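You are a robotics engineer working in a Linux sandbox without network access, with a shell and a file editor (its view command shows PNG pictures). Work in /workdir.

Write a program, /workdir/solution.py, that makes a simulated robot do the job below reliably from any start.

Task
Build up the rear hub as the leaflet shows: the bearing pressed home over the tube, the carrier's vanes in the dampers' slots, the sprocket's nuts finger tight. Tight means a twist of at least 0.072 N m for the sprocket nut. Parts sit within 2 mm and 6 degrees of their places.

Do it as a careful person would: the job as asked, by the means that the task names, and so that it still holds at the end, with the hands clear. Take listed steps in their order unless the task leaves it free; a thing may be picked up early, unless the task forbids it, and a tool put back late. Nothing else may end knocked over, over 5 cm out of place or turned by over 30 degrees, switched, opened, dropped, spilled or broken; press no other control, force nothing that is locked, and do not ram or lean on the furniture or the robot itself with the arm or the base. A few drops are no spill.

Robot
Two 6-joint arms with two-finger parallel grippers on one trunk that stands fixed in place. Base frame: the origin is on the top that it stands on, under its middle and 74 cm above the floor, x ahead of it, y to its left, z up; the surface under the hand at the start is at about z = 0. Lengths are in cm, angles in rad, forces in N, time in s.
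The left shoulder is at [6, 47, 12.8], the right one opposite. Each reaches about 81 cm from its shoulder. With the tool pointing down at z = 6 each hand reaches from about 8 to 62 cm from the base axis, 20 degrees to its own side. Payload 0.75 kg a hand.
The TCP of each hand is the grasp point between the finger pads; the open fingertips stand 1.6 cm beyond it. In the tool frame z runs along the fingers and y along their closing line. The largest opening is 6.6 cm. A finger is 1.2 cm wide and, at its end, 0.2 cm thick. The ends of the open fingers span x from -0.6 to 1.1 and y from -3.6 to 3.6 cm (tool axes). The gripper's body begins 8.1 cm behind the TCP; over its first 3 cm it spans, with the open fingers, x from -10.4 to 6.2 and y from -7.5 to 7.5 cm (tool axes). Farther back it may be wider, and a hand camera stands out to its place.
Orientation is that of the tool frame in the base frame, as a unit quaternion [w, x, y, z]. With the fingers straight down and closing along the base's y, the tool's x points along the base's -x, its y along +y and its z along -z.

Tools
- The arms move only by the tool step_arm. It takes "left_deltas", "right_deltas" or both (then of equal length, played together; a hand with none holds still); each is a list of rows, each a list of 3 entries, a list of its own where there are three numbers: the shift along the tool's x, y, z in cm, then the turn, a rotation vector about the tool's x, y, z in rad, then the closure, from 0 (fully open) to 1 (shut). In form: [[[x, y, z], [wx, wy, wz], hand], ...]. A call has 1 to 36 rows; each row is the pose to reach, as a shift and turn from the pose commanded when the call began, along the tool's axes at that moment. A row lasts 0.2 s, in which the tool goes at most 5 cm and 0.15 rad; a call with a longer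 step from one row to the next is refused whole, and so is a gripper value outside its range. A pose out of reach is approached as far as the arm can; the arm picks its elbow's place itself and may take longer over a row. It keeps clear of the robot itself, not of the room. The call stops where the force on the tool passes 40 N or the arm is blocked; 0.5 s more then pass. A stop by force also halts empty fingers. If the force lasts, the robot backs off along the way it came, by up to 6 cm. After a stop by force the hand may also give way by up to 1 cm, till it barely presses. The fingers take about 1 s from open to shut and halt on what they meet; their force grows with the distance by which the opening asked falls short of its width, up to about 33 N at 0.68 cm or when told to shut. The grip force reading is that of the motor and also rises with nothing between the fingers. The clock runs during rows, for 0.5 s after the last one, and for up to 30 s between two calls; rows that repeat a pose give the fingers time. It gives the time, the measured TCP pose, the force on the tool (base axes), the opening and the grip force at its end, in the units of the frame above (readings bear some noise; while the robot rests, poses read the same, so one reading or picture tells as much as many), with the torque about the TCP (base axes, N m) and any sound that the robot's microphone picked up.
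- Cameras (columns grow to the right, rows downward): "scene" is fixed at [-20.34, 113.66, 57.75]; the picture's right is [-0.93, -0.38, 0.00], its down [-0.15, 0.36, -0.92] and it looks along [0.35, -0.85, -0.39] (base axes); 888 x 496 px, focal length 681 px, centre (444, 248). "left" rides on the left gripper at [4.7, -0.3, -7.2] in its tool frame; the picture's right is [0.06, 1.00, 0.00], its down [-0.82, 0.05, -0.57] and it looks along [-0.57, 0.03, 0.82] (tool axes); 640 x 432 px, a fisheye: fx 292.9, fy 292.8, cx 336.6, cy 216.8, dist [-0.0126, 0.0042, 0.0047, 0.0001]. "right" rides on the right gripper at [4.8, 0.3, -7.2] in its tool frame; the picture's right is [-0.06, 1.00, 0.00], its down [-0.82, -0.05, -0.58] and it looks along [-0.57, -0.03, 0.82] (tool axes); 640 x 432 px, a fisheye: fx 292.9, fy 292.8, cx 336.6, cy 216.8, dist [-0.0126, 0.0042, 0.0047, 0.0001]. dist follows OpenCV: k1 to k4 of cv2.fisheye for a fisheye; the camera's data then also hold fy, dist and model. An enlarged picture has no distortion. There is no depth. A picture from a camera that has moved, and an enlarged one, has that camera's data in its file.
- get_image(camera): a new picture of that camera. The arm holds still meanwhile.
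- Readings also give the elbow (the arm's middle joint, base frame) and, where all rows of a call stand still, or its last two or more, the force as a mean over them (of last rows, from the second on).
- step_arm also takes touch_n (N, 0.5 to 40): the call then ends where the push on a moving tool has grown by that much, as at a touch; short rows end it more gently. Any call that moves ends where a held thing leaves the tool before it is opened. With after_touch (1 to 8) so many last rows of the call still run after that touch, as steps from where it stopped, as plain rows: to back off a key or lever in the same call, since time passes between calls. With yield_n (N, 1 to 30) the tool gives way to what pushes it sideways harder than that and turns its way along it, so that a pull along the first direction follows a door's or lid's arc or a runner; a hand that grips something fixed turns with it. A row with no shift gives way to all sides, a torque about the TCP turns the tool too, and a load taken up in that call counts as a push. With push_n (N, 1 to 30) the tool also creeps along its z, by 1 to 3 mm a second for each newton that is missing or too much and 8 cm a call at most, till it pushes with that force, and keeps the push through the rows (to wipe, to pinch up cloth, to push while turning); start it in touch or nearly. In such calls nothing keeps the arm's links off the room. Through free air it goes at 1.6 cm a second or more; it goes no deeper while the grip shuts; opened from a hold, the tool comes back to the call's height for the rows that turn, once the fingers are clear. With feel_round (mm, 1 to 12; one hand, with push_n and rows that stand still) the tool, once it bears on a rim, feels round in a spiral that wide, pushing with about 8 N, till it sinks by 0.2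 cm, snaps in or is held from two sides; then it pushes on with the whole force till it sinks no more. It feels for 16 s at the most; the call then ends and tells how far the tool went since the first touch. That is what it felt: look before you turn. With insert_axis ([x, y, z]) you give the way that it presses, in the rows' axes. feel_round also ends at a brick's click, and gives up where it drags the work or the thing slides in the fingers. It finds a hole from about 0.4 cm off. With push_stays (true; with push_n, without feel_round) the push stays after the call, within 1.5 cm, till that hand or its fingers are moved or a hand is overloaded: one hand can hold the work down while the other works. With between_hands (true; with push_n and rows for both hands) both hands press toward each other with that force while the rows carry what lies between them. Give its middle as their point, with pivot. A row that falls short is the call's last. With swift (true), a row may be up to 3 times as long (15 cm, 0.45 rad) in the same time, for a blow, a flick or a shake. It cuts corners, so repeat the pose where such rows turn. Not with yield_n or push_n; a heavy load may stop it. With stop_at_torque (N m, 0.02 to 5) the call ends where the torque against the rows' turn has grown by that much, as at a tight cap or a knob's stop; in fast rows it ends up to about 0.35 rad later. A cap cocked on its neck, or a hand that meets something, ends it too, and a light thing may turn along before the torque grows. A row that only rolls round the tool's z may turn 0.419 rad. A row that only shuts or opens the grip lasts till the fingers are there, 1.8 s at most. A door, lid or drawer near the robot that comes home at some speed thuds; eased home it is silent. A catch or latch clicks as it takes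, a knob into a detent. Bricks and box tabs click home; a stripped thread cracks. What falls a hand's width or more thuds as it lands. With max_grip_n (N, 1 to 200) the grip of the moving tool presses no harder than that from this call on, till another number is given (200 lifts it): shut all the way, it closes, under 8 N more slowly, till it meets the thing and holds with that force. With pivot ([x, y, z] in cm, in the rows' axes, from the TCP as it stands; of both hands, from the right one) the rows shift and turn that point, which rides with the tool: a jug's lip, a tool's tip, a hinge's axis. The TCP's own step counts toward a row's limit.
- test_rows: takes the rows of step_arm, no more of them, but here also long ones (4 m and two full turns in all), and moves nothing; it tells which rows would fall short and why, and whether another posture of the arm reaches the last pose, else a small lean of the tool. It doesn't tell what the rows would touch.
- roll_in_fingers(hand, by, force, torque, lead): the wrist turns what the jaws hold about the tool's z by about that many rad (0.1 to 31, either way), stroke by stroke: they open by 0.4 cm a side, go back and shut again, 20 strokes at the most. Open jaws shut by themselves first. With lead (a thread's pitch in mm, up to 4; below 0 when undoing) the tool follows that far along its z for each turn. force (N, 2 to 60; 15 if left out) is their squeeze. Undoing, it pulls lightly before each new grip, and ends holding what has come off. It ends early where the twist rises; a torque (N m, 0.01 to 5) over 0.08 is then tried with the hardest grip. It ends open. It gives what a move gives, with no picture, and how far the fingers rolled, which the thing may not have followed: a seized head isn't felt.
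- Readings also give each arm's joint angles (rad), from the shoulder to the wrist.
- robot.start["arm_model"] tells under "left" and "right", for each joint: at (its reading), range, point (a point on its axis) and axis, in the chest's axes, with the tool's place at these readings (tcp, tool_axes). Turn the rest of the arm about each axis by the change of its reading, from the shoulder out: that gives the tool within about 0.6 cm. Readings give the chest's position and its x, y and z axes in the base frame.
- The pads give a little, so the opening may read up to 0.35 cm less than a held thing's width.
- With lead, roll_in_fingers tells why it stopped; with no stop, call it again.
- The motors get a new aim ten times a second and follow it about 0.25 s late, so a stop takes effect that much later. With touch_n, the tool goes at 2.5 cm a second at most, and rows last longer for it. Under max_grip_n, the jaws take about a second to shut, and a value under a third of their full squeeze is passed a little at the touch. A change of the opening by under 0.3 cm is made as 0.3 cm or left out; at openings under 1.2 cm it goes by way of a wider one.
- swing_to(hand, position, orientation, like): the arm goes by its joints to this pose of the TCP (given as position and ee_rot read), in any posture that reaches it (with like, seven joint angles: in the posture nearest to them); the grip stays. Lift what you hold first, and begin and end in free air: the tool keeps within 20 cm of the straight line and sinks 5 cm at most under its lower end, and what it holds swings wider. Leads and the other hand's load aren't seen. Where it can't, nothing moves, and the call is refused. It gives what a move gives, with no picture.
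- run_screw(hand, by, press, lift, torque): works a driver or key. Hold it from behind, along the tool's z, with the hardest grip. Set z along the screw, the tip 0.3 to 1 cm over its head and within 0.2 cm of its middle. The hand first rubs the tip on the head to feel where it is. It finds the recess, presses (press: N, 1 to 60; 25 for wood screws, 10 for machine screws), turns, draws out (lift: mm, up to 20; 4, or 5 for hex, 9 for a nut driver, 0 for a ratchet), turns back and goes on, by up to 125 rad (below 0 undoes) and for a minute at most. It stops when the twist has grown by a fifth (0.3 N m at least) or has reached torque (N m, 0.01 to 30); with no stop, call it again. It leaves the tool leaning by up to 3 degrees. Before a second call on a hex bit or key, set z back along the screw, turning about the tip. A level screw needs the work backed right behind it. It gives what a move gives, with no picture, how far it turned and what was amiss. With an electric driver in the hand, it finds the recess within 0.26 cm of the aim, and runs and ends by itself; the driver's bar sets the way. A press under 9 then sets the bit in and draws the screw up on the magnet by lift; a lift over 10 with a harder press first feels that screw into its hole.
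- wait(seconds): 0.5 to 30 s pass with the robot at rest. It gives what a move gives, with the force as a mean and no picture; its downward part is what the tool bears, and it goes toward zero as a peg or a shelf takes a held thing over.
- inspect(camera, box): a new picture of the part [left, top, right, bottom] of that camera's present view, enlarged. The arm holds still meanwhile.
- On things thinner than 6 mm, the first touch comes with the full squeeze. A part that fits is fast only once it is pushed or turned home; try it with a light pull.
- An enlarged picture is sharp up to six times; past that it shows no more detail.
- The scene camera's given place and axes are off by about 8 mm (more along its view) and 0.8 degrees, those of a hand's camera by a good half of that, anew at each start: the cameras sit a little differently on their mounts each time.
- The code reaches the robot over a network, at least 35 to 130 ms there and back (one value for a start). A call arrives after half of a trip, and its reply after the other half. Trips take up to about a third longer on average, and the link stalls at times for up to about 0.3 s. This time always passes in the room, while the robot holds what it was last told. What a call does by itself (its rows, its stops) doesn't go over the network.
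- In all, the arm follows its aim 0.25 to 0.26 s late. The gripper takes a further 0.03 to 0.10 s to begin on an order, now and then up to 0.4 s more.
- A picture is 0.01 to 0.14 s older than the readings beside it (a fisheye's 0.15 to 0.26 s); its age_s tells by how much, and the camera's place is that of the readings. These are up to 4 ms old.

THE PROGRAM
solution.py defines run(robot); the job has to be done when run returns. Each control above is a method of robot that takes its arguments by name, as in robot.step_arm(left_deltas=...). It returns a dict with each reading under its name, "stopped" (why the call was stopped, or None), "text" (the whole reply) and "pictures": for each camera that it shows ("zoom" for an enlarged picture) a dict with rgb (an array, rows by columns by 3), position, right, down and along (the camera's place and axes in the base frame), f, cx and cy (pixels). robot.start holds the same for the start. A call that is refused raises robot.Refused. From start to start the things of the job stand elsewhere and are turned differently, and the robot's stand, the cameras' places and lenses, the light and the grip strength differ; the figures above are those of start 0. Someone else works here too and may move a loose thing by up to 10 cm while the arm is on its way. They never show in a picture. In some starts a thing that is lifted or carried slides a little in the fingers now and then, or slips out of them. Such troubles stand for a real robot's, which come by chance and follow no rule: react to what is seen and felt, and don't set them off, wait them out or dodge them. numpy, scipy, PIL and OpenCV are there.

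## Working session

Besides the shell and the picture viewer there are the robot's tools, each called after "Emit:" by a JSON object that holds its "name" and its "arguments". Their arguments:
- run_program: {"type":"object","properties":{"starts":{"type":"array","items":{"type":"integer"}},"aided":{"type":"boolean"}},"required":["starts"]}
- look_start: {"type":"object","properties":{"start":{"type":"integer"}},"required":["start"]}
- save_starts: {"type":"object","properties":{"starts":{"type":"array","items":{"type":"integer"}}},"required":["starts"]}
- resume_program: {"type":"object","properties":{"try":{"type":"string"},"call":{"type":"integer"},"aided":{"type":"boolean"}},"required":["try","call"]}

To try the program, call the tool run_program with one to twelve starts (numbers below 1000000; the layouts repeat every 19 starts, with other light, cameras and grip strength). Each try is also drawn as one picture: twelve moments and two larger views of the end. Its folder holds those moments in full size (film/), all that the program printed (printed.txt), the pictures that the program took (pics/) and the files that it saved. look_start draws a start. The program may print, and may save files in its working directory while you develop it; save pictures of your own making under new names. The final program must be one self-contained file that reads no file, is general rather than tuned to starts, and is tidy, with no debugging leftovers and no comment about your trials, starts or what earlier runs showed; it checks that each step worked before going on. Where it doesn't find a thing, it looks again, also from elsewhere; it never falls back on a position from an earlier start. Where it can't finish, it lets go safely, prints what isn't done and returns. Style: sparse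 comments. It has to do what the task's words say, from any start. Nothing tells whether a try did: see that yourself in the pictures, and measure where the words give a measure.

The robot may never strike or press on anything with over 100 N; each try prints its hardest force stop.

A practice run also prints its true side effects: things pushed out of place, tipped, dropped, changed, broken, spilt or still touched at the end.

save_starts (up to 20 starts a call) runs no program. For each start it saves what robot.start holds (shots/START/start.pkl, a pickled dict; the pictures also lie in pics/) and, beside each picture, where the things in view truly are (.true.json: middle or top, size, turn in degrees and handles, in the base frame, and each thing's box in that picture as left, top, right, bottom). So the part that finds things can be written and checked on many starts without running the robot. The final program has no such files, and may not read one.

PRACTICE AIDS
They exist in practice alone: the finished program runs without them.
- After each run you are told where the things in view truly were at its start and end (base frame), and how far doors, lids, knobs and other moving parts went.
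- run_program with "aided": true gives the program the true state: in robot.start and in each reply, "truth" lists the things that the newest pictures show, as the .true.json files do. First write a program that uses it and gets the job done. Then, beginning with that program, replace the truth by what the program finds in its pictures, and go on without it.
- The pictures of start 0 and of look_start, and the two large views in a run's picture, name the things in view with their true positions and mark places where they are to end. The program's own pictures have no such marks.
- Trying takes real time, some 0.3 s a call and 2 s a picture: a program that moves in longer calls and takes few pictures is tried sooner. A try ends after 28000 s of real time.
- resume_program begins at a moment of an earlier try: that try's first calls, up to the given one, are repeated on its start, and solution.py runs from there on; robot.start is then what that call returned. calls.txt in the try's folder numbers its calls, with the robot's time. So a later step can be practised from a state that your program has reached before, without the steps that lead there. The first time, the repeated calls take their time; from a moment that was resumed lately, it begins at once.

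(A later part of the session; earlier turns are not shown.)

```bash
cd /workdir && cat src/h_bench.py devrobot.py x2a.py x4.py
```

```text
# ---------------------------------------------------------------- handling

class Grip:
    """A way to hold a part: the hand's pose in the part's frame, the width held and the opening to come with."""

    def __init__(self, place, yaw, width, opening, lean=0.0, ahead=0.25):
        self.width, self.opening, self.lean = width, min(opening, Arm.OPEN), lean
        self.pose = upright(*place, yaw) @ leaning(lean) @ frame((ahead, 0, 0))


def grips_for(shape, lean):
    if shape is TUBE:
        return [Grip((0, 0, 3.4), 0, 1.65, 3.4, lean)]
    if shape is BEARING:
        return [Grip((0, 0, 0.5), 0, 3.7, 5.2, lean)]
    if shape is DAMPER:
        return [Grip((-0.14, 1.72 * s, 1.55), 0.443 * s + flip, 3.22, 4.8, lean) for s in (-1, 1) for flip in (0, PI)
                for flip in [flip + PI / 2]]
    if shape is CARRIER:
        return [Grip((0, 0, 3.35), k * PI / 12, 3.6, 5.0, lean) for k in range(6)]
    if shape is SPROCKET:
        return [Grip((3.46, 0, 0.08), s * PI / 2, 1.13, 2.0, lean) for s in (-1, 1)]
    if shape is NUT:
        return [Grip((0, 0, 0.36), PI / 2, 1.3, 2.8, lean, 0.25 * (lean != 0))]
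    return [Grip((0, 0, 5.5), 0, 4.8, 6.2, lean)]


def hand_points(width):
    fingers = [(x, s * y, h) for h in (0, 1.5, 3, 4.5, 6, 8) for x in (-0.9 - 0.22 * h, -0.3, 0.2 + 0.37 * h)
               for y in (width / 2, width / 2 + 0.3 + 0.46 * h) for s in (-1, 1)]
    body = [(x, y, h) for x in (-6.5, -2, 2, 6, 10.4) for y in (-7.5, -3.7, 0, 3.7, 7.5) for h in (9.5, 13)]
    rest = [(x, y, h) for x in (-6.5, 5) for y in (-4, 4) for h in (18, 24)] + [(-6.5, y, 7.5) for y in (-2.5, 2.5)]
    return np.array(fingers + body + rest)


class Bench:
    """What is known of the table, and picking and placing on it."""

    def __init__(self, robot):
        self.robot = robot
        self.arms = [Arm(robot, side) for side in ('left', 'right')]
        self.things, self.leaflet = [], None

    def of(self, shape):
        return [thing for thing in self.things if thing.shape is shape]

    def standing(self, ignore=()):
        return [t for t in self.things if t not in ignore and all(t is not arm.load for arm in self.arms)]

    def off_fixtures(self, P, margin=1.5):
        """Whether these points keep off the leaflet and the robot's own stand."""
        if self.leaflet is not None:
            x, y, z = abs(put(inv(self.leaflet), P)).T
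            if ((x < 9.7 - 0.35 * z + margin) & (y < 21 + margin) & (z < 26.5 + margin)).any():
                return False
        if (norm(P[:, :2], axis=1) < np.where(P[:, 2] < 8, 5.5, 3.5)).any():
            return False
        return not any(((norm(P[:, :2] - arm.links.shoulder[:2], axis=1) < 8) & (P[:, 2] < 18)).any() for arm in self.arms)

    def crowding(self, P, ignore=()):
        """How far these points reach into the room kept round the other things."""
        worst = 0.0
        for thing in self.standing(ignore):
            inside = thing.shape.radius + 0.7 - norm(P[:, :2] - thing.pose[:2, 3], axis=1)
            worst = max(worst, np.minimum(inside, thing.top + 0.7 - P[:, 2]).max())
        return worst

    def effort(self, arm, H, grip, ignore=(), rise=3.5):
        """How awkward a pose of the hand is; infinite where it can't be taken."""
        if not (arm.reaches(H) and arm.reaches(raised(H, rise))):
            return np.inf
        P = put(H, hand_points(grip.opening))
        crowding = self.crowding(P, ignore)
        if crowding > 0.55 or not self.off_fixtures(P):
            return np.inf
        q = arm.links.joints(H)
        return 6 * crowding + 0.05 * q[5] ** 2 + 4 * max(0.8 - q[2], 0) + 4 * abs(grip.lean) + 2 * abs(q[3])

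    def easiest(self, arm, poses, grip, ignore=(), rise=3.5):
        return min(((self.effort(arm, pose @ grip.pose, grip, ignore, rise), pose) for pose in poses),
                   key=lambda entry: entry[0], default=(np.inf, None))

    def headroom(self, arm, H):
        """The height at which the hand passes safely over this spot."""
        girth, hang = 4.5, 0.0
        if arm.load:
            girth = max(girth, arm.load.shape.radius + norm(arm.held[:2, 3]))
            hang = H[2, 3] - put(H @ arm.held, arc(arm.load.shape.radius, 0, 8)[:, :3])[:, 2].min()
        tops = [t.top - max(0.0, apart(H, t.pose) - t.shape.radius - girth - 1) for t in self.standing()]
        return max(tops + [1.0]) + max(hang, 0) + 2

    def route(self, arm, *stops):
        poses = [stops[0]]
        for stop in stops[1:]:
            poses += arm.path(poses[-1], stop, 3.0 if arm.load else 4.0)
        return [at_height(H, max(H[2, 3], self.headroom(arm, H))) for H in poses]

    def travel(self, arm, goal, park_other=True):
        for other in self.arms:
            if park_other and other is not arm:
                self.park(other)
        start, P = arm.hand, hand_points(arm.width)
        poses = self.route(arm, start, goal)
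        for reach in (42, 34, 26):
            if all(self.off_fixtures(put(H, P), 1.0) for H in poses[2:-2]):
                break
            a, b = arm.links.course(start), arm.links.course(goal)
            a[1], b[1] = min(a[1], reach), min(b[1], reach)
            poses = self.route(arm, start, arm.links.on_course(a), arm.links.on_course(b), goal)
        arm.parked = False
        rise = arm.path(start, poses[0], 2.0) if poses[0][2, 3] > start[2, 3] + 0.2 else []
        fall = arm.path(poses[-1], goal, 2.0) if poses[-1][2, 3] > goal[2, 3] + 0.2 else []
        return arm.follow(rise + poses[1:] + fall)

    def park(self, arm):
        if not arm.parked:
            self.travel(arm, upright(27, 1.06 * arm.links.shoulder[1], 20), park_other=False)
            arm.parked = True

    def covers(self, view, but):
        """The other shapes as the camera has them."""
        poses = [(t.shape, t.pose) for t in self.standing([but]) if apart(t.pose, but.pose) < 16]
        C = [(shape, inv(view.pose) @ pose) for shape, pose in poses]
        if view.arm.load and view.arm.load is not but:
            C.append((view.arm.load.shape, inv(view.arm.mount) @ view.arm.held))
        return C

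    def sight(self, arm, thing, spread=1.0, view=None):
        """Looks where a resting thing is; the match, or None if it isn't there."""
        if view is None:
            view = arm.look(thing.bounds(spread + 0.3))
            arm.mask_fingers(view)
        shape, others = thing.shape, self.covers(view, thing)
        C = inv(view.pose) @ at_height(thing.pose, thing.rest)
        turns = np.arange(-2, 3) * 0.3 / shape.radius if shape.fold else (0.0,)
        starts = [C] + view.seek(shape, C, spread, turns, others)
        sigma = (0.006, 0.006, 0.2 if shape.fold else 0.01, 1, 1, 0.08)
        match = max((view.fit(shape, D, D, sigma, others) for D in starts), key=lambda m: m.score)
        self.last = view, match
        if match.score < 0.42:
            return None
        thing.pose = levelled(view.pose @ match.pose)
        return match

    def sight_load(self, arm):
        """Looks how the part sits in the fingers."""
        thing = arm.load
        thing.pose = arm.hand @ arm.held
        view = arm.look(thing.bounds(0.5))
        arm.mask_fingers(view)
        C = inv(arm.mount) @ arm.held
        sigma = (0.04, 0.04, 0.04 if thing.shape.fold else 0.01, 0.15, 0.15, 0.15)
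        match = max((view.fit(thing.shape, D, C, sigma, reaches=reaches) for D in [C]
                     for reaches in ((7, 5, 3, 2, 1.5), (18, 12, 8, 5, 3, 2, 1.5))), key=lambda m: m.score)
        self.last = view, match
        if match.score < 0.42:
            return None
        arm.held = arm.mount @ match.pose
        return match

    def pick(self, arm, thing, grip):
        shape = thing.shape
        over = shape.height - grip.pose[2, 3]
        arm.closure = 1 - grip.opening / arm.OPEN
        self.travel(arm, raised(thing.pose @ grip.pose, over + 2.8 + 0.6 * shape.radius))
        if not self.sight(arm, thing, 1.5):
            return False
        goal = thing.pose @ grip.pose
        arm.line_up(raised(goal, min(over, 0.4) if grip.opening - grip.width > 1.2 else over + 0.2), within=0.06)
        if not arm.sink_to(goal[2, 3]):
            return False
        arm.jaws(0)
        if abs(arm.width - grip.width) > 0.3:
            return False
        held = inv(arm.hand) @ thing.pose
        held[1, 3] = inv(grip.pose)[1, 3]
        arm.load, arm.held = thing, held
        return True

    def let_go(self, arm, gap, rise=3.0):
        thing = arm.load
        thing.pose = levelled(arm.hand @ arm.held, thing.rest)
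        arm.load = None
        arm.jaws(arm.width + gap)
        arm.move(raised(arm.hand, rise), pace=1.5)


# ---- dev only
import pickle as _pk, time as _tm
np.set_printoptions(suppress=True, linewidth=170, precision=3)
class Rec:
    def __init__(s, robot):
        s.r = robot; s.start = robot.start; s.Refused = robot.Refused; s.truth = {}; s.n = 0; s.npic = 0
        s.log = [('start', {}, s.strip(robot.start))]; s.see(robot.start); s.last_truth = robot.start.get('truth')
    def strip(s, r):
        o = {k: v for k, v in r.items() if k != 'pictures'}
        o['pictures'] = {c: {k: v for k, v in p.items() if k != 'rgb'} for c, p in r.get('pictures', {}).items()}
        return o
    def see(s, r):
        t = r.get('truth')
        if t: s.last_truth = t
    def things(s, name):
        t = s.last_truth; t = t['things'] if isinstance(t, dict) else t
        return [x for x in t if name in x['name']]
    def __getattr__(s, name):
        def call(**kw):
            r = getattr(s.r, name)(**kw); s.n += 1; s.npic += len(r.get('pictures', {})); s.see(r)
            s.log.append((name, kw, s.strip(r))); return r
        return call
    def save(s): _pk.dump(s.log, open('log.pkl', 'wb'))
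def true_pose(t): return upright(t['centre'][0], t['centre'][1], t['foot_top_z'][0], np.radians(t['yaw']))
def fmt(T): return '(%.2f %.2f %.2f | %.1f tilt %.1f)' % (*T[:3, 3], np.degrees(heading(T)), np.degrees(tilt(T)))
def fd(d): return '[%.2f %.2f %.2f deg | %.2f %.2f %.2f]' % (*np.degrees(d[:3]), *d[3:])
def best_match(view, thing, spread, sigma, scales=(1,), turns=(0,), others=()):
    C0 = inv(view.pose) @ thing.pose; best = None
    for k in scales:
        C = frame(C0[:3, 3] * k, C0[:3, :3])
        for D in (view.seek(thing.shape, C, spread, turns, others) if spread else []) + [C]:
            m = view.fit(thing.shape, D, D if spread else C0, sigma, others)
            if best is None or m.score > best.score: best = m
    return best
def eye_pose(arm, p, yaw, lean, dist, off=0.3):
    H = upright(yaw=yaw) @ leaning(lean); cam = H @ arm.mount
    ray = cam[:3, 2] * np.cos(off) - cam[:3, 1] * np.sin(off)
    return frame(np.array(p) - ray * dist - cam[:3, 3]) @ H
def park(arm):
    s = 1 if arm.side == 'left' else -1
    arm.move(at_height(arm.hand, max(arm.hand[2, 3], 18)), upright(27, 50 * s, 22, 0))
def calib(robot, arms):
    sight = []
    for arm in arms: park(arm)
    for arm in arms:
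        ok = arm.find_mount(); print(arm.side, ok, [round(m.score, 2) for m in arm.finger_matches], fd(offset(arm.nominal_mount, arm.mount)))
    hub = Thing(HUB, true_pose(T0['hub'][0]))
    for arm, shape, name in ((arms[0], SPROCKET, 'rear sprocket'), (arms[1], CARRIER, 'carrier')):
        own = Thing(shape, true_pose(T0[name][0]))
        for thing, dy, lean, dist in ((own, 0, .1, 26), (own, 1.5, 0, 19), (own, -1.5, 0, 19), (own, 0, -.2, 22), (hub, 0, .3, 22)):
            p = put(thing.pose, (0, 0, thing.shape.height)); b = arm.bearing(thing.pose)
            for l in (0, .1, .2, .3, .4, .5):
                H = eye_pose(arm, p, b + dy, lean, dist); H = frame(p) @ leaning(l, b) @ frame(-p) @ H
                if arm.reaches(H): break
            arm.move(H); arm.move(H)
            v = arm.look(thing.bounds(2.5 if len(sight) % 5 == 0 else 1.5)); arm.mask_fingers(v)
            m = best_match(v, thing, 3, [.05] * 3 + [1, 1, 1.5], (.94, 1, 1.06), (-.08, 0, .08))
            print(arm.side, shape.name, l, 'score %.2f' % m.score, fd(offset(thing.pose, v.pose @ m.pose)), 'miss', fd(offset(H, arm.hand)))
            if m.score > .45: sight.append((v, thing, m)); r = calibrate(arms, sight)
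        print(r, arm.side, np.degrees(arm.zero), fd(offset(arm.nominal_mount, arm.mount)), fmt(own.pose), fmt(true_pose(T0[name][0])))
        if arm is arms[0]: park(arm)
    print(fmt(hub.pose), fmt(true_pose(T0['hub'][0])))
    return hub
def turns_of(pose, shape, n=None):
    n = n or shape.fold or 16
    return [pose @ upright(yaw=2 * PI * k / n) for k in range(n)]
def plan(b, arm, thing, targets, ignore, leans=(0,), rise=3.5):
    best = (np.inf,)
    for lean in leans:
        for g in grips_for(thing.shape, lean):
            c1, p1 = b.easiest(arm, turns_of(thing.pose, thing.shape), g, [thing])
            c2, p2 = b.easiest(arm, targets, g, ignore + [thing], rise)
            if c1 + c2 < best[0]: best = (c1 + c2, g, p1, p2)
    return best
def tr(robot, name, near):
    L = robot.things(name)
    if not L: return 'unseen'
    t = min(L, key=lambda t: norm(np.array(t['centre'][:2]) - near[:2, 3])); return '%s c%s yaw %s tilt %s z%s' % (name, t['centre'], t['yaw'], t['tilt'], t['foot_top_z'])
def snap(b, name):
    v, m = b.last; im = v.rgb[:, :, ::-1].copy(); im[v.free == 0] //= 2
    cv2.imwrite('v%03d_%s.jpg' % (b.robot.n, name), im)
def st(arm): return 'w %.2f F %s %s' % (arm.width, arm.force, arm.stopped or '')
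def setup(robot):
    global T0
    T0 = {k: robot.things(k) for k in ('hub', 'rear sprocket', 'carrier', 'nut', 'damper', 'tube', 'bearing', 'leaflet')}
    b = Bench(robot); hub = calib(robot, b.arms); b.arms[0].parked = True
    b.things = [hub] + [Thing(sh, true_pose(t)) for sh, k in ((TUBE, 'tube'), (BEARING, 'bearing'), (DAMPER, 'damper'), (CARRIER, 'carrier'), (SPROCKET, 'rear sprocket'), (NUT, 'nut')) for t in T0[k]]
    lf = T0['leaflet'][0]; b.leaflet = upright(*lf['centre'][:2], 0, np.radians(lf['yaw'] + 90))
    return b, hub
NAME = {'tube': 'tube', 'bearing': 'bearing', 'damper': 'damper', 'carrier': 'carrier', 'sprocket': 'rear sprocket', 'nut': 'nut', 'hub': 'hub'}
def refresh(b, thing):
    L = b.robot.things(NAME[thing.shape.name])
    if L:
        t = min(L, key=lambda t: norm(np.array(t['centre'][:2]) - thing.pose[:2, 3]))
        if 1.5 < apart(true_pose(t), thing.pose) < 11: print('MOVED', thing.shape.name, fmt(thing.pose), fmt(true_pose(t))); thing.pose = true_pose(t); return True
def fetch(b, arm, thing, base, places, entry, leans=(0,)):
    robot = b.robot; name = thing.shape.name
    for k in range(3):
        p = plan(b, arm, thing, [base.pose @ P for P in places], [t for t in b.things if apart(t.pose, base.pose) < 7], leans, entry + 3)
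        if p[0] == np.inf: print('no plan', name); return None
        _, g, thing.pose, target = p; place = inv(base.pose) @ target
        ok = b.pick(arm, thing, g); print(name, 'pick', ok, 'score %.2f' % b.last[1].score, st(arm), fmt(thing.pose), fd(offset(thing.pose @ g.pose, arm.hand)))
        if ok: break
        arm.jaws(g.opening); arm.move(raised(arm.hand, 5)); robot.get_image(camera=arm.side); refresh(b, thing)
    else: return None
    arm.move(raised(arm.hand, 2.5), pace=1); h0 = arm.held; m = b.sight_load(arm)
    print('  held %.2f' % b.last[1].score, fd(offset(h0, arm.held)), st(arm))
    b.travel(arm, raised(base.pose @ place @ inv(arm.held), entry + 3)); h0 = arm.held; m = b.sight_load(arm)
    print('  held %.2f' % b.last[1].score, fd(offset(h0, arm.held)), st(arm))
    p0 = base.pose; m = b.sight(arm, base, 1.0); print('  base %.2f n %d' % (b.last[1].score, b.last[1].samples), fd(offset(p0, base.pose)))
    if refresh(b, base): b.travel(arm, raised(base.pose @ place @ inv(arm.held), entry + 3)); b.sight(arm, base, 1.0)
    return place
def run(robot):
    robot = Rec(robot)
    try:
        b, hub = setup(robot); arm = b.arms[1]; print('calls', robot.n)
        tube = b.of(TUBE)[0]
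        place = fetch(b, arm, tube, hub, turns_of(upright(z=1.05), TUBE), 6.0)
        goal = hub.pose @ place @ inv(arm.held); pt = arm.held[:3, 3]
        ok = arm.line_up(raised(goal, 4.8 + .3), pt); print('  lined', ok, fd(offset(goal, arm.hand)))
        ok = arm.sink_to(goal[2, 3] + 2.3); print('  sunk', ok, fd(offset(goal, arm.hand)), st(arm))
        tube.rest = 1.05; b.let_go(arm, .6, 4); b.sight(arm, hub); print('  ', tr(robot, 'tube', hub.pose), tr(robot, 'hub', hub.pose))
        br = b.of(BEARING)[0]
        place = fetch(b, arm, br, hub, turns_of(upright(z=SEAT), BEARING), 1.2)
        goal = hub.pose @ place @ inv(arm.held); pt = arm.held[:3, 3]
        ok = arm.line_up(raised(goal, 1.2 + .2), pt); print('  lined', ok, fd(offset(goal, arm.hand)))
        for k in range(4): arm.sink(.3); print('  sink', fd(offset(goal, arm.hand)), st(arm))
        br.rest = 6.9; b.let_go(arm, .8, 3); b.sight(arm, hub); print('  ', tr(robot, 'bearing', hub.pose))
        arm.closure = 1 - 3.0 / 6.6; P = upright(*hub.pose[:2, 3], hub.top, facing_of(arm.hand)) @ frame((.32, 0, 0))
        arm.line_up(raised(P, 1.4))
        for k in range(12):
            arm.sink(.5); print('  press', fd(offset(P, arm.hand)), st(arm))
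            if arm.stopped or arm.force[2] > 38: break
        arm.move(raised(P, 5)); arm.move(raised(P, 5)); b.sight(arm, hub); print('  ', tr(robot, 'bearing', hub.pose)); br.rest = SEAT; br.pose = at_height(hub.pose, SEAT)
        print('calls', robot.n)
        pockets = [upright(yaw=k * PI / 2) @ upright(DAMPER_AXIS, 0, POCKET) for k in range(4)]
        for d in b.of(DAMPER):
            place = fetch(b, arm, d, hub, pockets, 2.45)
            if place is None: continue
            pockets = [p for p in pockets if apart(p, place) > 1]
            goal = hub.pose @ place @ inv(arm.held); pt = arm.held[:3, 3]
            ok = arm.line_up(raised(goal, 2.45 + .2), pt); print('  lined', ok, fd(offset(goal, arm.hand)))
            for k in range(4): arm.sink(.55); print('  sink', fd(offset(goal, arm.hand)), st(arm))
            d.rest = POCKET; b.let_go(arm, .7, 5); b.sight(arm, hub); print('  ', tr(robot, 'damper', d.pose), fmt(hub.pose @ place), tr(robot, 'hub', hub.pose))
        print('calls', robot.n)
        _pk.dump(dict(cal=[(a.zero, a.mount) for a in b.arms], things=[(t.shape.name, t.pose, t.rest) for t in b.things], leaflet=b.leaflet), open('state.pkl', 'wb'))
    finally:
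        robot.save()
facing_of = heading
```

```bash
cd /workdir && cat runs/013_start8/printed.txt | head -150; echo ======; cat runs/013_start14/printed.txt | head -150
```

```text
left True [0.97, 0.98, 0.97] [-0.13 -0.29 -0.12 deg | -0.11 0.02 -0.41]
right True [0.97, 0.98, 0.96] [0.03 -0.48 0.27 deg | -0.08 0.13 -0.24]
left sprocket 0 score 0.80 [0.64 0.96 3.31 deg | -0.51 0.46 0.02] miss [0.11 0.11 0.03 deg | -0.12 -0.01 -0.10]
left sprocket 0 score 0.85 [0.10 0.22 -0.11 deg | 0.14 -0.22 -0.03] miss [0.52 0.11 0.15 deg | -0.06 0.14 -0.26]
left sprocket 0 score 0.81 [0.11 -0.08 -0.04 deg | 0.08 0.01 0.02] miss [0.33 0.07 -0.11 deg | 0.04 0.17 0.23]
left sprocket 0 score 0.82 [-0.04 0.09 0.02 deg | 0.01 -0.00 -0.03] miss [0.07 0.64 0.50 deg | -0.05 0.12 -0.40]
left sprocket 0 score 0.71 [0.04 0.03 -0.11 deg | 0.27 -0.42 -0.01] miss [0.07 -0.15 -0.08 deg | 0.11 0.14 0.03]
[0.865 0.722 1.121 0.788 0.168] left [ 0.    -0.015  0.058 -1.433 -0.155  3.996] [-0.12 -0.33 -0.18 deg | -0.11 0.01 -0.42] (39.25 15.59 2.20 | -90.6 tilt 0.0) (39.50 16.00 2.20 | -90.0 tilt 0.0)
right carrier 0 score 0.79 [1.24 1.77 -0.37 deg | -0.91 0.29 0.29] miss [-0.02 0.17 -0.24 deg | -0.07 0.07 -0.01]
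right carrier 0 score 0.75 [0.45 0.20 -0.09 deg | -0.12 -0.05 -0.02] miss [0.40 0.04 0.25 deg | -0.05 0.12 -0.34]
right carrier 0 score 0.77 [-0.30 -0.02 -0.06 deg | 0.08 0.01 0.01] miss [-0.47 0.04 -0.37 deg | 0.08 -0.13 -0.31]
right carrier 0 score 0.73 [-0.07 0.19 0.06 deg | -0.04 0.00 0.00] miss [0.01 0.36 0.16 deg | -0.01 0.02 -0.30]
right carrier 0 score 0.79 [0.19 -0.02 0.73 deg | -0.35 -0.37 0.10] miss [-0.31 -0.37 0.00 deg | 0.08 -0.00 0.05]
[0.864 0.728 1.121 0.766 0.19  1.498 1.397 1.193 0.996 1.942] right [-0.582 -0.011  0.054 -0.28   2.33  -0.571] [0.00 -0.41 0.33 deg | -0.09 0.11 -0.24] (44.74 -25.93 0.00 | -109.4 tilt 0.0) (45.40 -25.40 0.00 | -109.0 tilt 0.0)
(32.54 -6.66 0.00 | -82.1 tilt 0.0) (33.00 -6.30 0.00 | -82.0 tilt 0.0)
calls 48
tube pick True score 0.68 w 1.54 F [-0.3 -1.9  3.5]  (20.75 1.68 0.43 | 80.5 tilt 0.0) [0.04 0.11 -0.08 deg | -0.05 -0.03 -0.10]
  held 0.81 [0.42 -0.33 -0.00 deg | 0.03 0.03 -0.09] w 1.54 F [ 0.1  0.6 -2.2] 
  held 0.74 [0.02 0.03 -0.00 deg | -0.01 0.00 0.01] w 1.54 F [-1.4  0.5 -2.5] 
  base 0.78 n 366 [0.00 0.00 -0.08 deg | -0.04 -0.04 0.07]
  lined True [-0.01 -0.02 0.19 deg | -0.06 -0.02 5.42]
  sunk True [0.04 -0.17 0.21 deg | -0.01 0.06 2.24] w 1.54 F [ 0.  -0.5  1.5] 
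   tube c[33.1, -6.2, 3.4] yaw 161.0 tilt 0 z[1.0, 5.8] hub c[33.0, -6.3, 3.5] yaw -82.0 tilt 0 z[0.0, 7.1]
bearing pick True score 0.74 w 3.55 F [-0.9 -1.2  3.7]  (12.90 0.08 0.06 | 90.5 tilt 0.0) [0.09 0.11 -0.06 deg | -0.01 -0.03 -0.17]
  held 0.74 [-0.04 0.27 -0.00 deg | -0.00 0.00 0.01] w 3.55 F [ 0.3  1.6 -2.7] 
  held 0.67 [-0.09 -0.07 -0.00 deg | -0.00 -0.00 -0.00] w 3.49 F [ 0.2 -0.7 -1.5] 
  base 0.79 n 315 [0.00 0.00 -0.08 deg | 0.00 0.02 -0.03]
  lined True [-0.16 0.12 -0.30 deg | 0.01 0.03 1.67]
  sink [-0.21 0.02 -0.30 deg | 0.05 0.06 1.43] w 3.49 F [-0.2  0.5 -0.3] 
  sink [-0.16 0.12 -0.29 deg | -0.02 0.07 1.12] w 3.49 F [ 0.3 -0.1  0.7] 
  sink [-0.21 0.02 -0.29 deg | 0.04 0.07 0.88] w 3.49 F [-0.2  0.3  5.5] 
  sink [-0.33 0.07 -0.70 deg | 0.06 0.07 0.89] w 3.49 F [-1.4 -1.8  9.7] 
   bearing c[33.0, -6.2, 6.6] yaw -22.0 tilt 0 z[6.0, 7.2]
  press [0.22 -0.42 0.18 deg | 0.05 -0.04 1.16] w 3.00 F [-0.2  0.7  1.5] 
  press [0.22 -0.42 0.18 deg | 0.01 -0.06 0.60] w 3.00 F [0.6 0.1 0.7] 
  press [0.28 -0.57 0.18 deg | 0.01 -0.12 0.14] w 3.00 F [ 0.2 -0.1  4.1] 
  press [0.23 -0.68 0.18 deg | 0.06 -0.13 0.11] w 3.00 F [-1.7 -2.4 12.5] 
  press [0.22 -1.19 0.19 deg | 0.07 -0.14 0.10] w 3.00 F [-2.5 -4.3 17. ] 
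  press [0.21 -1.19 -0.22 deg | 0.06 -0.13 0.01] w 3.00 F [-5.2 -7.1 20.1] 
  press [0.16 -1.55 -0.07 deg | 0.08 -0.13 -0.01] w 3.00 F [ -7.5 -10.1  27.8] 
  press [0.22 -1.70 0.19 deg | 0.10 -0.12 -0.01] w 3.00 F [ -9.7 -14.9  33.8] 
  press [0.27 -2.11 0.19 deg | 0.09 -0.14 0.05] w 3.00 F [-0.4 -1.2 -0.2] stopped in row 2 (right hand): the force on the tool passed its limit at 44 N (the readings are from after the stop); the commanded pose is now the measured one
   bearing c[33.0, -6.3, 6.5] yaw -22.0 tilt 0 z[5.9, 7.1]
calls 109
damper pick True score 0.75 w 2.98 F [-0.4 -0.5  7.2]  (28.68 -32.97 -0.21 | -91.1 tilt 0.0) [0.10 -0.01 0.03 deg | 0.02 -0.08 -0.05]
  held 0.58 [-0.15 2.03 0.54 deg | -0.08 -0.01 0.03] w 2.98 F [ 0.2  0.  -1.7] 
  held 0.60 [-0.34 0.31 0.26 deg | -0.00 0.02 -0.02] w 2.98 F [-2.5 -3.3 -0.1] 
  base 0.82 n 219 [0.00 0.00 -0.09 deg | 0.01 0.02 -0.03]
  lined True [0.00 0.26 -0.33 deg | -0.02 -0.16 2.63]
  sink [0.08 0.11 -0.32 deg | -0.06 -0.14 2.12] w 2.98 F [-0.5  0.1 -0.3] 
  sink [0.11 0.22 -0.32 deg | -0.14 -0.15 1.54] w 2.98 F [1.  0.  0.3] 
  sink [0.08 0.11 -0.32 deg | 0.01 -0.07 1.05] w 2.98 F [0.3 0.2 1.1] 
  sink [0.08 0.11 -0.31 deg | 0.05 -0.02 0.72] w 2.98 F [-0.2 -1.6  6.5] 
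   damper c[33.7, -10.0, 5.8] yaw -82.0 tilt 0 z[4.6, 7.0] (33.08 -10.41 4.66 | -82.0 tilt 0.0) hub c[33.0, -6.2, 3.5] yaw -81.0 tilt 0 z[0.0, 7.1]
damper pick True score 0.73 w 2.98 F [ 0.1 -1.3  7.1]  (22.61 -23.81 -0.08 | 170.6 tilt 0.0) [-0.10 -0.04 -0.01 deg | 0.11 0.05 -0.02]
  held 0.59 [0.55 2.19 -1.57 deg | -0.09 -0.08 -0.09] w 2.98 F [-0.1  0.5 -1.9] 
  held 0.56 [0.18 0.19 -0.11 deg | -0.00 -0.01 -0.01] w 2.98 F [-1.5 -2.8 -0.5] 
  base 0.73 n 200 [0.00 0.00 0.12 deg | -0.03 -0.02 -0.01]
  lined True [-0.02 0.21 -0.04 deg | -0.02 0.08 2.69]
  sink [-0.09 0.12 -0.04 deg | -0.02 0.06 2.29] w 2.98 F [ 0.  -0.4  0. ] 
  sink [-0.06 -0.04 -0.03 deg | -0.04 -0.03 1.77] w 2.98 F [ 0.2 -1.7 -0.5] 
  sink [0.02 0.05 -0.02 deg | -0.07 -0.05 1.33] w 2.98 F [1.  1.  0.9] 
  sink [0.11 -0.02 -0.11 deg | -0.04 0.03 0.89] w 2.97 F [-1.2 -0.6  7.5] 
   damper c[29.2, -6.8, 5.8] yaw -170.0 tilt 0 z[4.6, 7.0] (28.69 -7.15 4.68 | -172.0 tilt 0.0) hub c[33.0, -6.2, 3.5] yaw -81.0 tilt 0 z[0.0, 7.1]
damper pick False score 0.65 w 4.75 F [0.1 0.9 1.6]  (12.97 -33.22 -0.13 | 67.2 tilt 0.0) [0.22 0.01 0.06 deg | 0.04 0.25 2.08]
no plan damper
damper pick True score 0.76 w 2.97 F [1.3 0.8 3. ]  (38.06 -40.24 -0.14 | 37.3 tilt 0.0) [-0.06 -0.11 -0.32 deg | -0.16 0.07 -0.12]
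  held 0.66 [-1.00 -2.46 1.39 deg | 0.09 -0.10 -0.15] w 2.97 F [ 0.4  0.7 -3.1] 
  held 0.66 [7.67 4.82 0.46 deg | -0.14 0.18 -0.26] w 2.97 F [-2.3 -4.9 -1.3] 
  base 0.76 n 224 [0.00 0.00 -0.01 deg | -0.01 0.02 -0.03]
  lined True [-0.08 -0.39 -0.64 deg | 0.36 -0.00 2.50]
  sink [0.09 -0.68 -0.51 deg | 0.36 0.02 2.15] w 2.97 F [0.5 1.1 0.7] 
  sink [0.19 -0.71 -0.62 deg | 0.36 0.09 1.77] w 2.97 F [0.1 0.3 1.1] 
  sink [0.19 -0.71 -0.62 deg | 0.24 0.07 1.28] w 2.97 F [ 0.9 -0.3  0.7] 
  sink [0.35 -0.99 -0.52 deg | 0.20 0.08 0.80] w 2.97 F [0.2 1.1 2.2] 
   damper c[32.4, -2.4, 5.8] yaw 98.0 tilt 0 z[4.6, 7.0] (32.01 -2.78 4.72 | 98.0 tilt 0.0) hub c[33.0, -6.2, 3.5] yaw -81.0 tilt 0 z[0.0, 7.1]
calls 204
======
left True [0.98, 0.87, 1.0] [-0.29 -0.09 -0.05 deg | 0.16 0.29 0.63]
right True [0.96, 0.96, 0.96] [0.41 -0.60 -0.11 deg | 0.20 0.14 0.46]
left sprocket 0 score 0.85 [-0.32 1.03 -0.93 deg | -0.68 0.05 -0.11] miss [-0.06 0.09 0.23 deg | -0.12 -0.04 0.05]
left sprocket 0 score 0.85 [-0.28 0.01 -0.04 deg | -0.00 0.01 -0.01] miss [-0.08 0.03 0.47 deg | 0.01 -0.09 -0.12]
left sprocket 0 score 0.89 [0.11 -0.27 0.01 deg | 0.07 -0.04 0.01] miss [0.19 -0.03 0.01 deg | 0.00 -0.01 0.07]
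left sprocket 0 score 0.85 [-0.13 -0.10 -0.12 deg | 0.04 -0.02 0.01] miss [-0.05 0.25 0.02 deg | 0.03 -0.03 -0.34]
left sprocket 0 score 0.72 [-0.11 0.11 -1.14 deg | -0.17 -0.38 0.00] miss [-0.02 -0.23 0.14 deg | 0.00 0.01 0.10]
[1.459 0.772 0.992 1.201 0.521] left [ 0.     0.109 -0.135 -0.272 -0.98  -0.436] [-0.24 -0.06 -0.12 deg | 0.15 0.29 0.64] (34.85 11.00 2.20 | -90.4 tilt 0.0) (34.50 11.00 2.20 | -90.0 tilt 0.0)
right carrier 0 score 0.75 [-1.54 0.27 0.05 deg | 0.05 -1.03 0.23] miss [-0.07 -0.65 0.10 deg | -0.06 -0.14 0.19]
right carrier 0 score 0.77 [-0.34 0.45 -0.03 deg | -0.05 -0.05 -0.00] miss [-0.12 0.21 0.20 deg | 0.04 0.09 0.12]
right carrier 0 score 0.72 [-0.14 -0.16 -0.01 deg | -0.03 0.08 0.01] miss [-0.09 0.08 -0.22 deg | 0.02 -0.02 0.07]
right carrier 0 score 0.76 [-0.23 -0.12 0.07 deg | 0.00 -0.03 -0.05] miss [-0.19 0.10 0.11 deg | -0.07 -0.05 -0.00]
right carrier 0 score 0.77 [-0.15 0.12 0.36 deg | 0.04 0.48 0.10] miss [-0.29 -0.12 -0.19 deg | 0.03 -0.13 -0.03]
[1.523 0.68  1.066 1.108 0.575 1.431 1.421 0.874 1.309 2.321] right [-0.125  0.093  0.018 -1.264  1.38   1.148] [0.31 -0.53 -0.01 deg | 0.20 0.11 0.44] (33.97 -26.15 0.00 | 176.9 tilt 0.0) (34.20 -25.80 0.00 | 178.0 tilt 0.0)
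(25.79 -8.07 0.00 | 110.8 tilt 0.0) (25.80 -7.90 0.00 | 112.0 tilt 0.0)
calls 48
tube pick True score 0.61 w 1.54 F [-0.6  0.2  6.5]  (16.68 -21.29 0.39 | 67.5 tilt 0.0) [-0.12 -0.06 -0.03 deg | 0.09 0.14 -0.01]
  held 0.83 [-0.31 -0.75 0.00 deg | 0.04 0.01 -0.10] w 1.54 F [ 0.4  0.1 -1.9] 
  held 0.72 [0.16 0.04 0.00 deg | -0.00 0.01 -0.00] w 1.54 F [-0.2 -2.8 -1.9] 
  base 0.71 n 362 [0.00 0.00 0.11 deg | 0.02 0.04 0.05]
  lined True [0.08 0.11 -0.04 deg | -0.10 -0.03 5.50]
  sunk True [-0.08 0.23 0.07 deg | -0.10 0.02 2.21] w 1.54 F [-0.9  0.   1.3] 
   tube c[25.8, -8.0, 3.4] yaw 175.0 tilt 0 z[1.0, 5.8] hub c[25.8, -7.9, 3.5] yaw 112.0 tilt 0 z[0.0, 7.1]
bearing pick True score 0.77 w 3.56 F [-0.2 -0.6  6.5]  (5.23 -26.44 0.09 | 85.5 tilt 0.0) [-0.01 0.30 -0.00 deg | -0.04 -0.16 -0.08]
  held 0.71 [0.22 0.14 -0.00 deg | -0.01 0.01 -0.01] w 3.56 F [-0.2 -0.4 -2.6] 
  held 0.68 [-0.25 -0.02 -0.00 deg | -0.00 -0.00 0.00] w 3.56 F [-1.4 -2.9 -0.3] 
  base 0.75 n 299 [0.00 0.00 0.02 deg | -0.00 0.01 0.00]
  lined True [-0.02 0.79 -0.25 deg | -0.05 -0.02 1.31]
  sink [-0.06 0.28 -0.24 deg | 0.14 -0.08 1.26] w 3.56 F [-0.1  1.3 -0.2] 
  sink [-0.06 0.28 -0.23 deg | 0.08 -0.05 1.07] w 3.56 F [-1.1 -0.7  4. ] 
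  sink [0.10 0.31 -0.23 deg | 0.05 0.03 0.89] w 3.56 F [-0.9  0.2  5.4] 
  sink [0.10 0.32 -0.13 deg | 0.03 0.04 0.77] w 3.53 F [-3.1 -4.4 10.1] 
   bearing c[25.9, -7.9, 6.6] yaw -104.0 tilt 0 z[6.0, 7.2]
  press [0.42 -0.76 0.23 deg | 0.02 -0.29 0.79] w 3.05 F [ 0.6 -0.6  0.4] 
  press [0.43 -0.76 0.25 deg | 0.02 -0.28 0.30] w 3.05 F [-0.3 -0.3  1. ] 
  press [0.63 -0.88 0.42 deg | 0.09 -0.28 0.08] w 3.05 F [ 0.   0.1 10.6] 
  press [0.64 -1.29 0.43 deg | 0.13 -0.24 0.03] w 3.05 F [-1.4 -4.3 16. ] 
  press [0.68 -1.45 0.43 deg | 0.14 -0.24 0.03] w 3.05 F [-4.3 -7.3 22.8] 
  press [0.59 -1.80 0.28 deg | 0.14 -0.24 0.03] w 3.05 F [-5.3 -9.8 29.6] 
  press [0.67 -2.12 0.19 deg | 0.14 -0.25 0.06] w 3.08 F [-0.5 -2.4  5.6] stopped in row 3 (right hand): the force on the tool passed its limit at 42 N (the readings are from after the stop); the commanded pose is now the measured one
   bearing c[25.9, -7.9, 6.6] yaw -105.0 tilt 0 z[6.0, 7.2]
calls 120
damper pick True score 0.85 w 2.97 F [ 1.2 -0.3  4.8]  (23.68 -38.79 -0.09 | -100.5 tilt 0.0) [-0.15 -0.27 -0.00 deg | -0.01 0.04 -0.11]
  held 0.53 [0.54 -1.94 1.77 deg | 0.05 0.07 -0.11] w 2.97 F [-0.1 -0.3 -2.8] 
  held 0.51 [-0.07 -0.21 0.06 deg | 0.01 -0.00 -0.00] w 2.97 F [-1.  -2.2 -0.8] 
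  base 0.81 n 217 [0.00 0.00 0.00 deg | -0.04 -0.03 -0.05]
  lined True [0.05 -0.07 0.08 deg | 0.05 0.08 2.94]
  sink [0.01 -0.18 0.10 deg | 0.06 0.05 2.59] w 2.97 F [-0.7  0.9  0.5] 
  sink [-0.09 -0.13 0.12 deg | -0.01 0.02 2.02] w 2.97 F [0.2 0.4 0.3] 
  sink [-0.13 -0.24 0.14 deg | 0.05 -0.02 1.53] w 2.97 F [ 0.4 -0.3  0.6] 
  sink [-0.07 -0.13 0.16 deg | -0.00 -0.04 0.94] w 2.97 F [ 0.5 -1.  -0.3] 
   damper c[27.4, -11.4, 5.8] yaw -69.0 tilt 0 z[4.6, 7.0] (27.16 -11.68 4.61 | -69.1 tilt 0.0) hub c[25.8, -7.9, 3.5] yaw 112.0 tilt 0 z[0.0, 7.1]
damper pick True score 0.87 w 2.97 F [-0.4  0.4  5.2]  (35.86 -40.20 -0.20 | -42.9 tilt 0.0) [0.01 0.23 -0.39 deg | 0.04 0.07 -0.12]
  held 0.54 [-0.71 -1.15 -1.41 deg | 0.06 0.06 -0.01] w 2.97 F [ 0.4 -0.2 -2.1] 
  held 0.49 [0.57 1.12 -0.39 deg | -0.03 0.08 -0.05] w 2.97 F [-2.2 -2.9 -0.5] 
  base 0.83 n 241 [0.00 0.00 -0.07 deg | 0.04 0.00 0.04]
  lined True [-0.54 -0.19 0.09 deg | -0.06 0.03 2.97]
  sink [-0.53 -0.35 0.27 deg | -0.03 0.01 2.46] w 2.97 F [-0.5  1.3  0.8] 
  sink [-0.60 -0.44 0.13 deg | -0.09 -0.02 2.00] w 2.97 F [-0.1  0.6  0.6] 
  sink [-0.51 -0.36 0.31 deg | -0.03 -0.07 1.38] w 2.97 F [0.6 0.4 1.3] 
  sink [-0.60 -0.45 -0.17 deg | -0.03 -0.09 1.16] w 2.97 F [-1.8 -2.5 12.9] 
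   damper c[29.5, -6.6, 5.8] yaw 21.0 tilt 0 z[4.6, 7.0] (29.33 -6.69 4.65 | 20.8 tilt 0.0) hub c[25.8, -7.9, 3.5] yaw 112.0 tilt 0 z[0.0, 7.1]
damper pick True score 0.79 w 2.97 F [0.  0.8 6.4]  (20.07 -47.38 -0.06 | 105.4 tilt 0.0) [-0.20 0.59 -0.03 deg | -0.15 0.07 -0.13]
  held 0.54 [0.51 4.08 -0.89 deg | -0.06 -0.04 0.03] w 2.97 F [-0.3  0.2 -1.9] 
  held 0.51 [-0.02 0.06 0.01 deg | 0.00 -0.00 -0.00] w 2.97 F [-0.2 -2.3 -1.8] 
  base 0.80 n 173 [0.00 0.00 -0.05 deg | -0.02 -0.03 0.03]
  lined True [-0.07 -0.14 0.24 deg | -0.12 0.18 2.86]
  sink [-0.06 -0.14 0.26 deg | -0.17 0.14 2.39] w 2.97 F [-0.4  0.7  0.6] 
  sink [-0.13 -0.23 0.28 deg | -0.12 0.04 1.92] w 2.97 F [0.3 0.9 1.7] 
  sink [-0.05 -0.14 0.30 deg | -0.12 0.02 1.36] w 2.97 F [ 0.3 -0.4  0.4] 
  sink [-0.20 -0.32 0.07 deg | -0.09 -0.00 1.15] w 2.97 F [-0.7 -2.4 10.1] 
   damper c[22.2, -9.3, 5.8] yaw -157.0 tilt 0 z[4.6, 7.0] (22.16 -9.41 4.69 | -159.1 tilt 0.0) hub c[25.8, -7.9, 3.5] yaw 112.0 tilt 0 z[0.0, 7.1]
damper pick True score 0.82 w 2.97 F [ 0.2 -0.2  5.8]  (37.02 -60.45 -0.17 | -14.6 tilt 0.0) [0.32 -0.23 0.36 deg | -0.08 0.10 -0.04]
  held 0.49 [1.18 2.78 0.15 deg | -0.08 -0.07 -0.02] w 2.97 F [ 1.   0.5 -2.6] 
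  held 0.58 [-1.46 -2.41 0.18 deg | 0.07 0.01 -0.02] w 2.97 F [-1.3 -3.2 -2.8] 
  base 0.75 n 230 [0.00 0.00 -0.13 deg | -0.02 -0.01 -0.05]
  lined True [-0.14 -0.25 -0.02 deg | 0.04 0.14 2.69]
  sink [-0.09 -0.14 -0.01 deg | 0.01 0.23 2.22] w 2.97 F [ 0.1  0.2 -0.3] 
  sink [-0.19 -0.10 0.01 deg | -0.04 0.26 1.68] w 2.97 F [-0.7  0.1  0.2] 
  sink [-0.19 -0.10 0.03 deg | 0.01 0.27 1.19] w 2.97 F [-0.8  1.   0.9] 
  sink [-0.27 -0.31 -0.06 deg | 0.09 0.19 0.63] w 2.97 F [ 0.1 -0.2  1.4] 
   damper c[24.3, -4.3, 5.8] yaw 111.0 tilt 0 z[4.6, 7.0] (24.40 -4.45 4.67 | 110.8 tilt 0.0) hub c[25.8, -7.9, 3.5] yaw 112.0 tilt 0 z[0.0, 7.1]
calls 224
```

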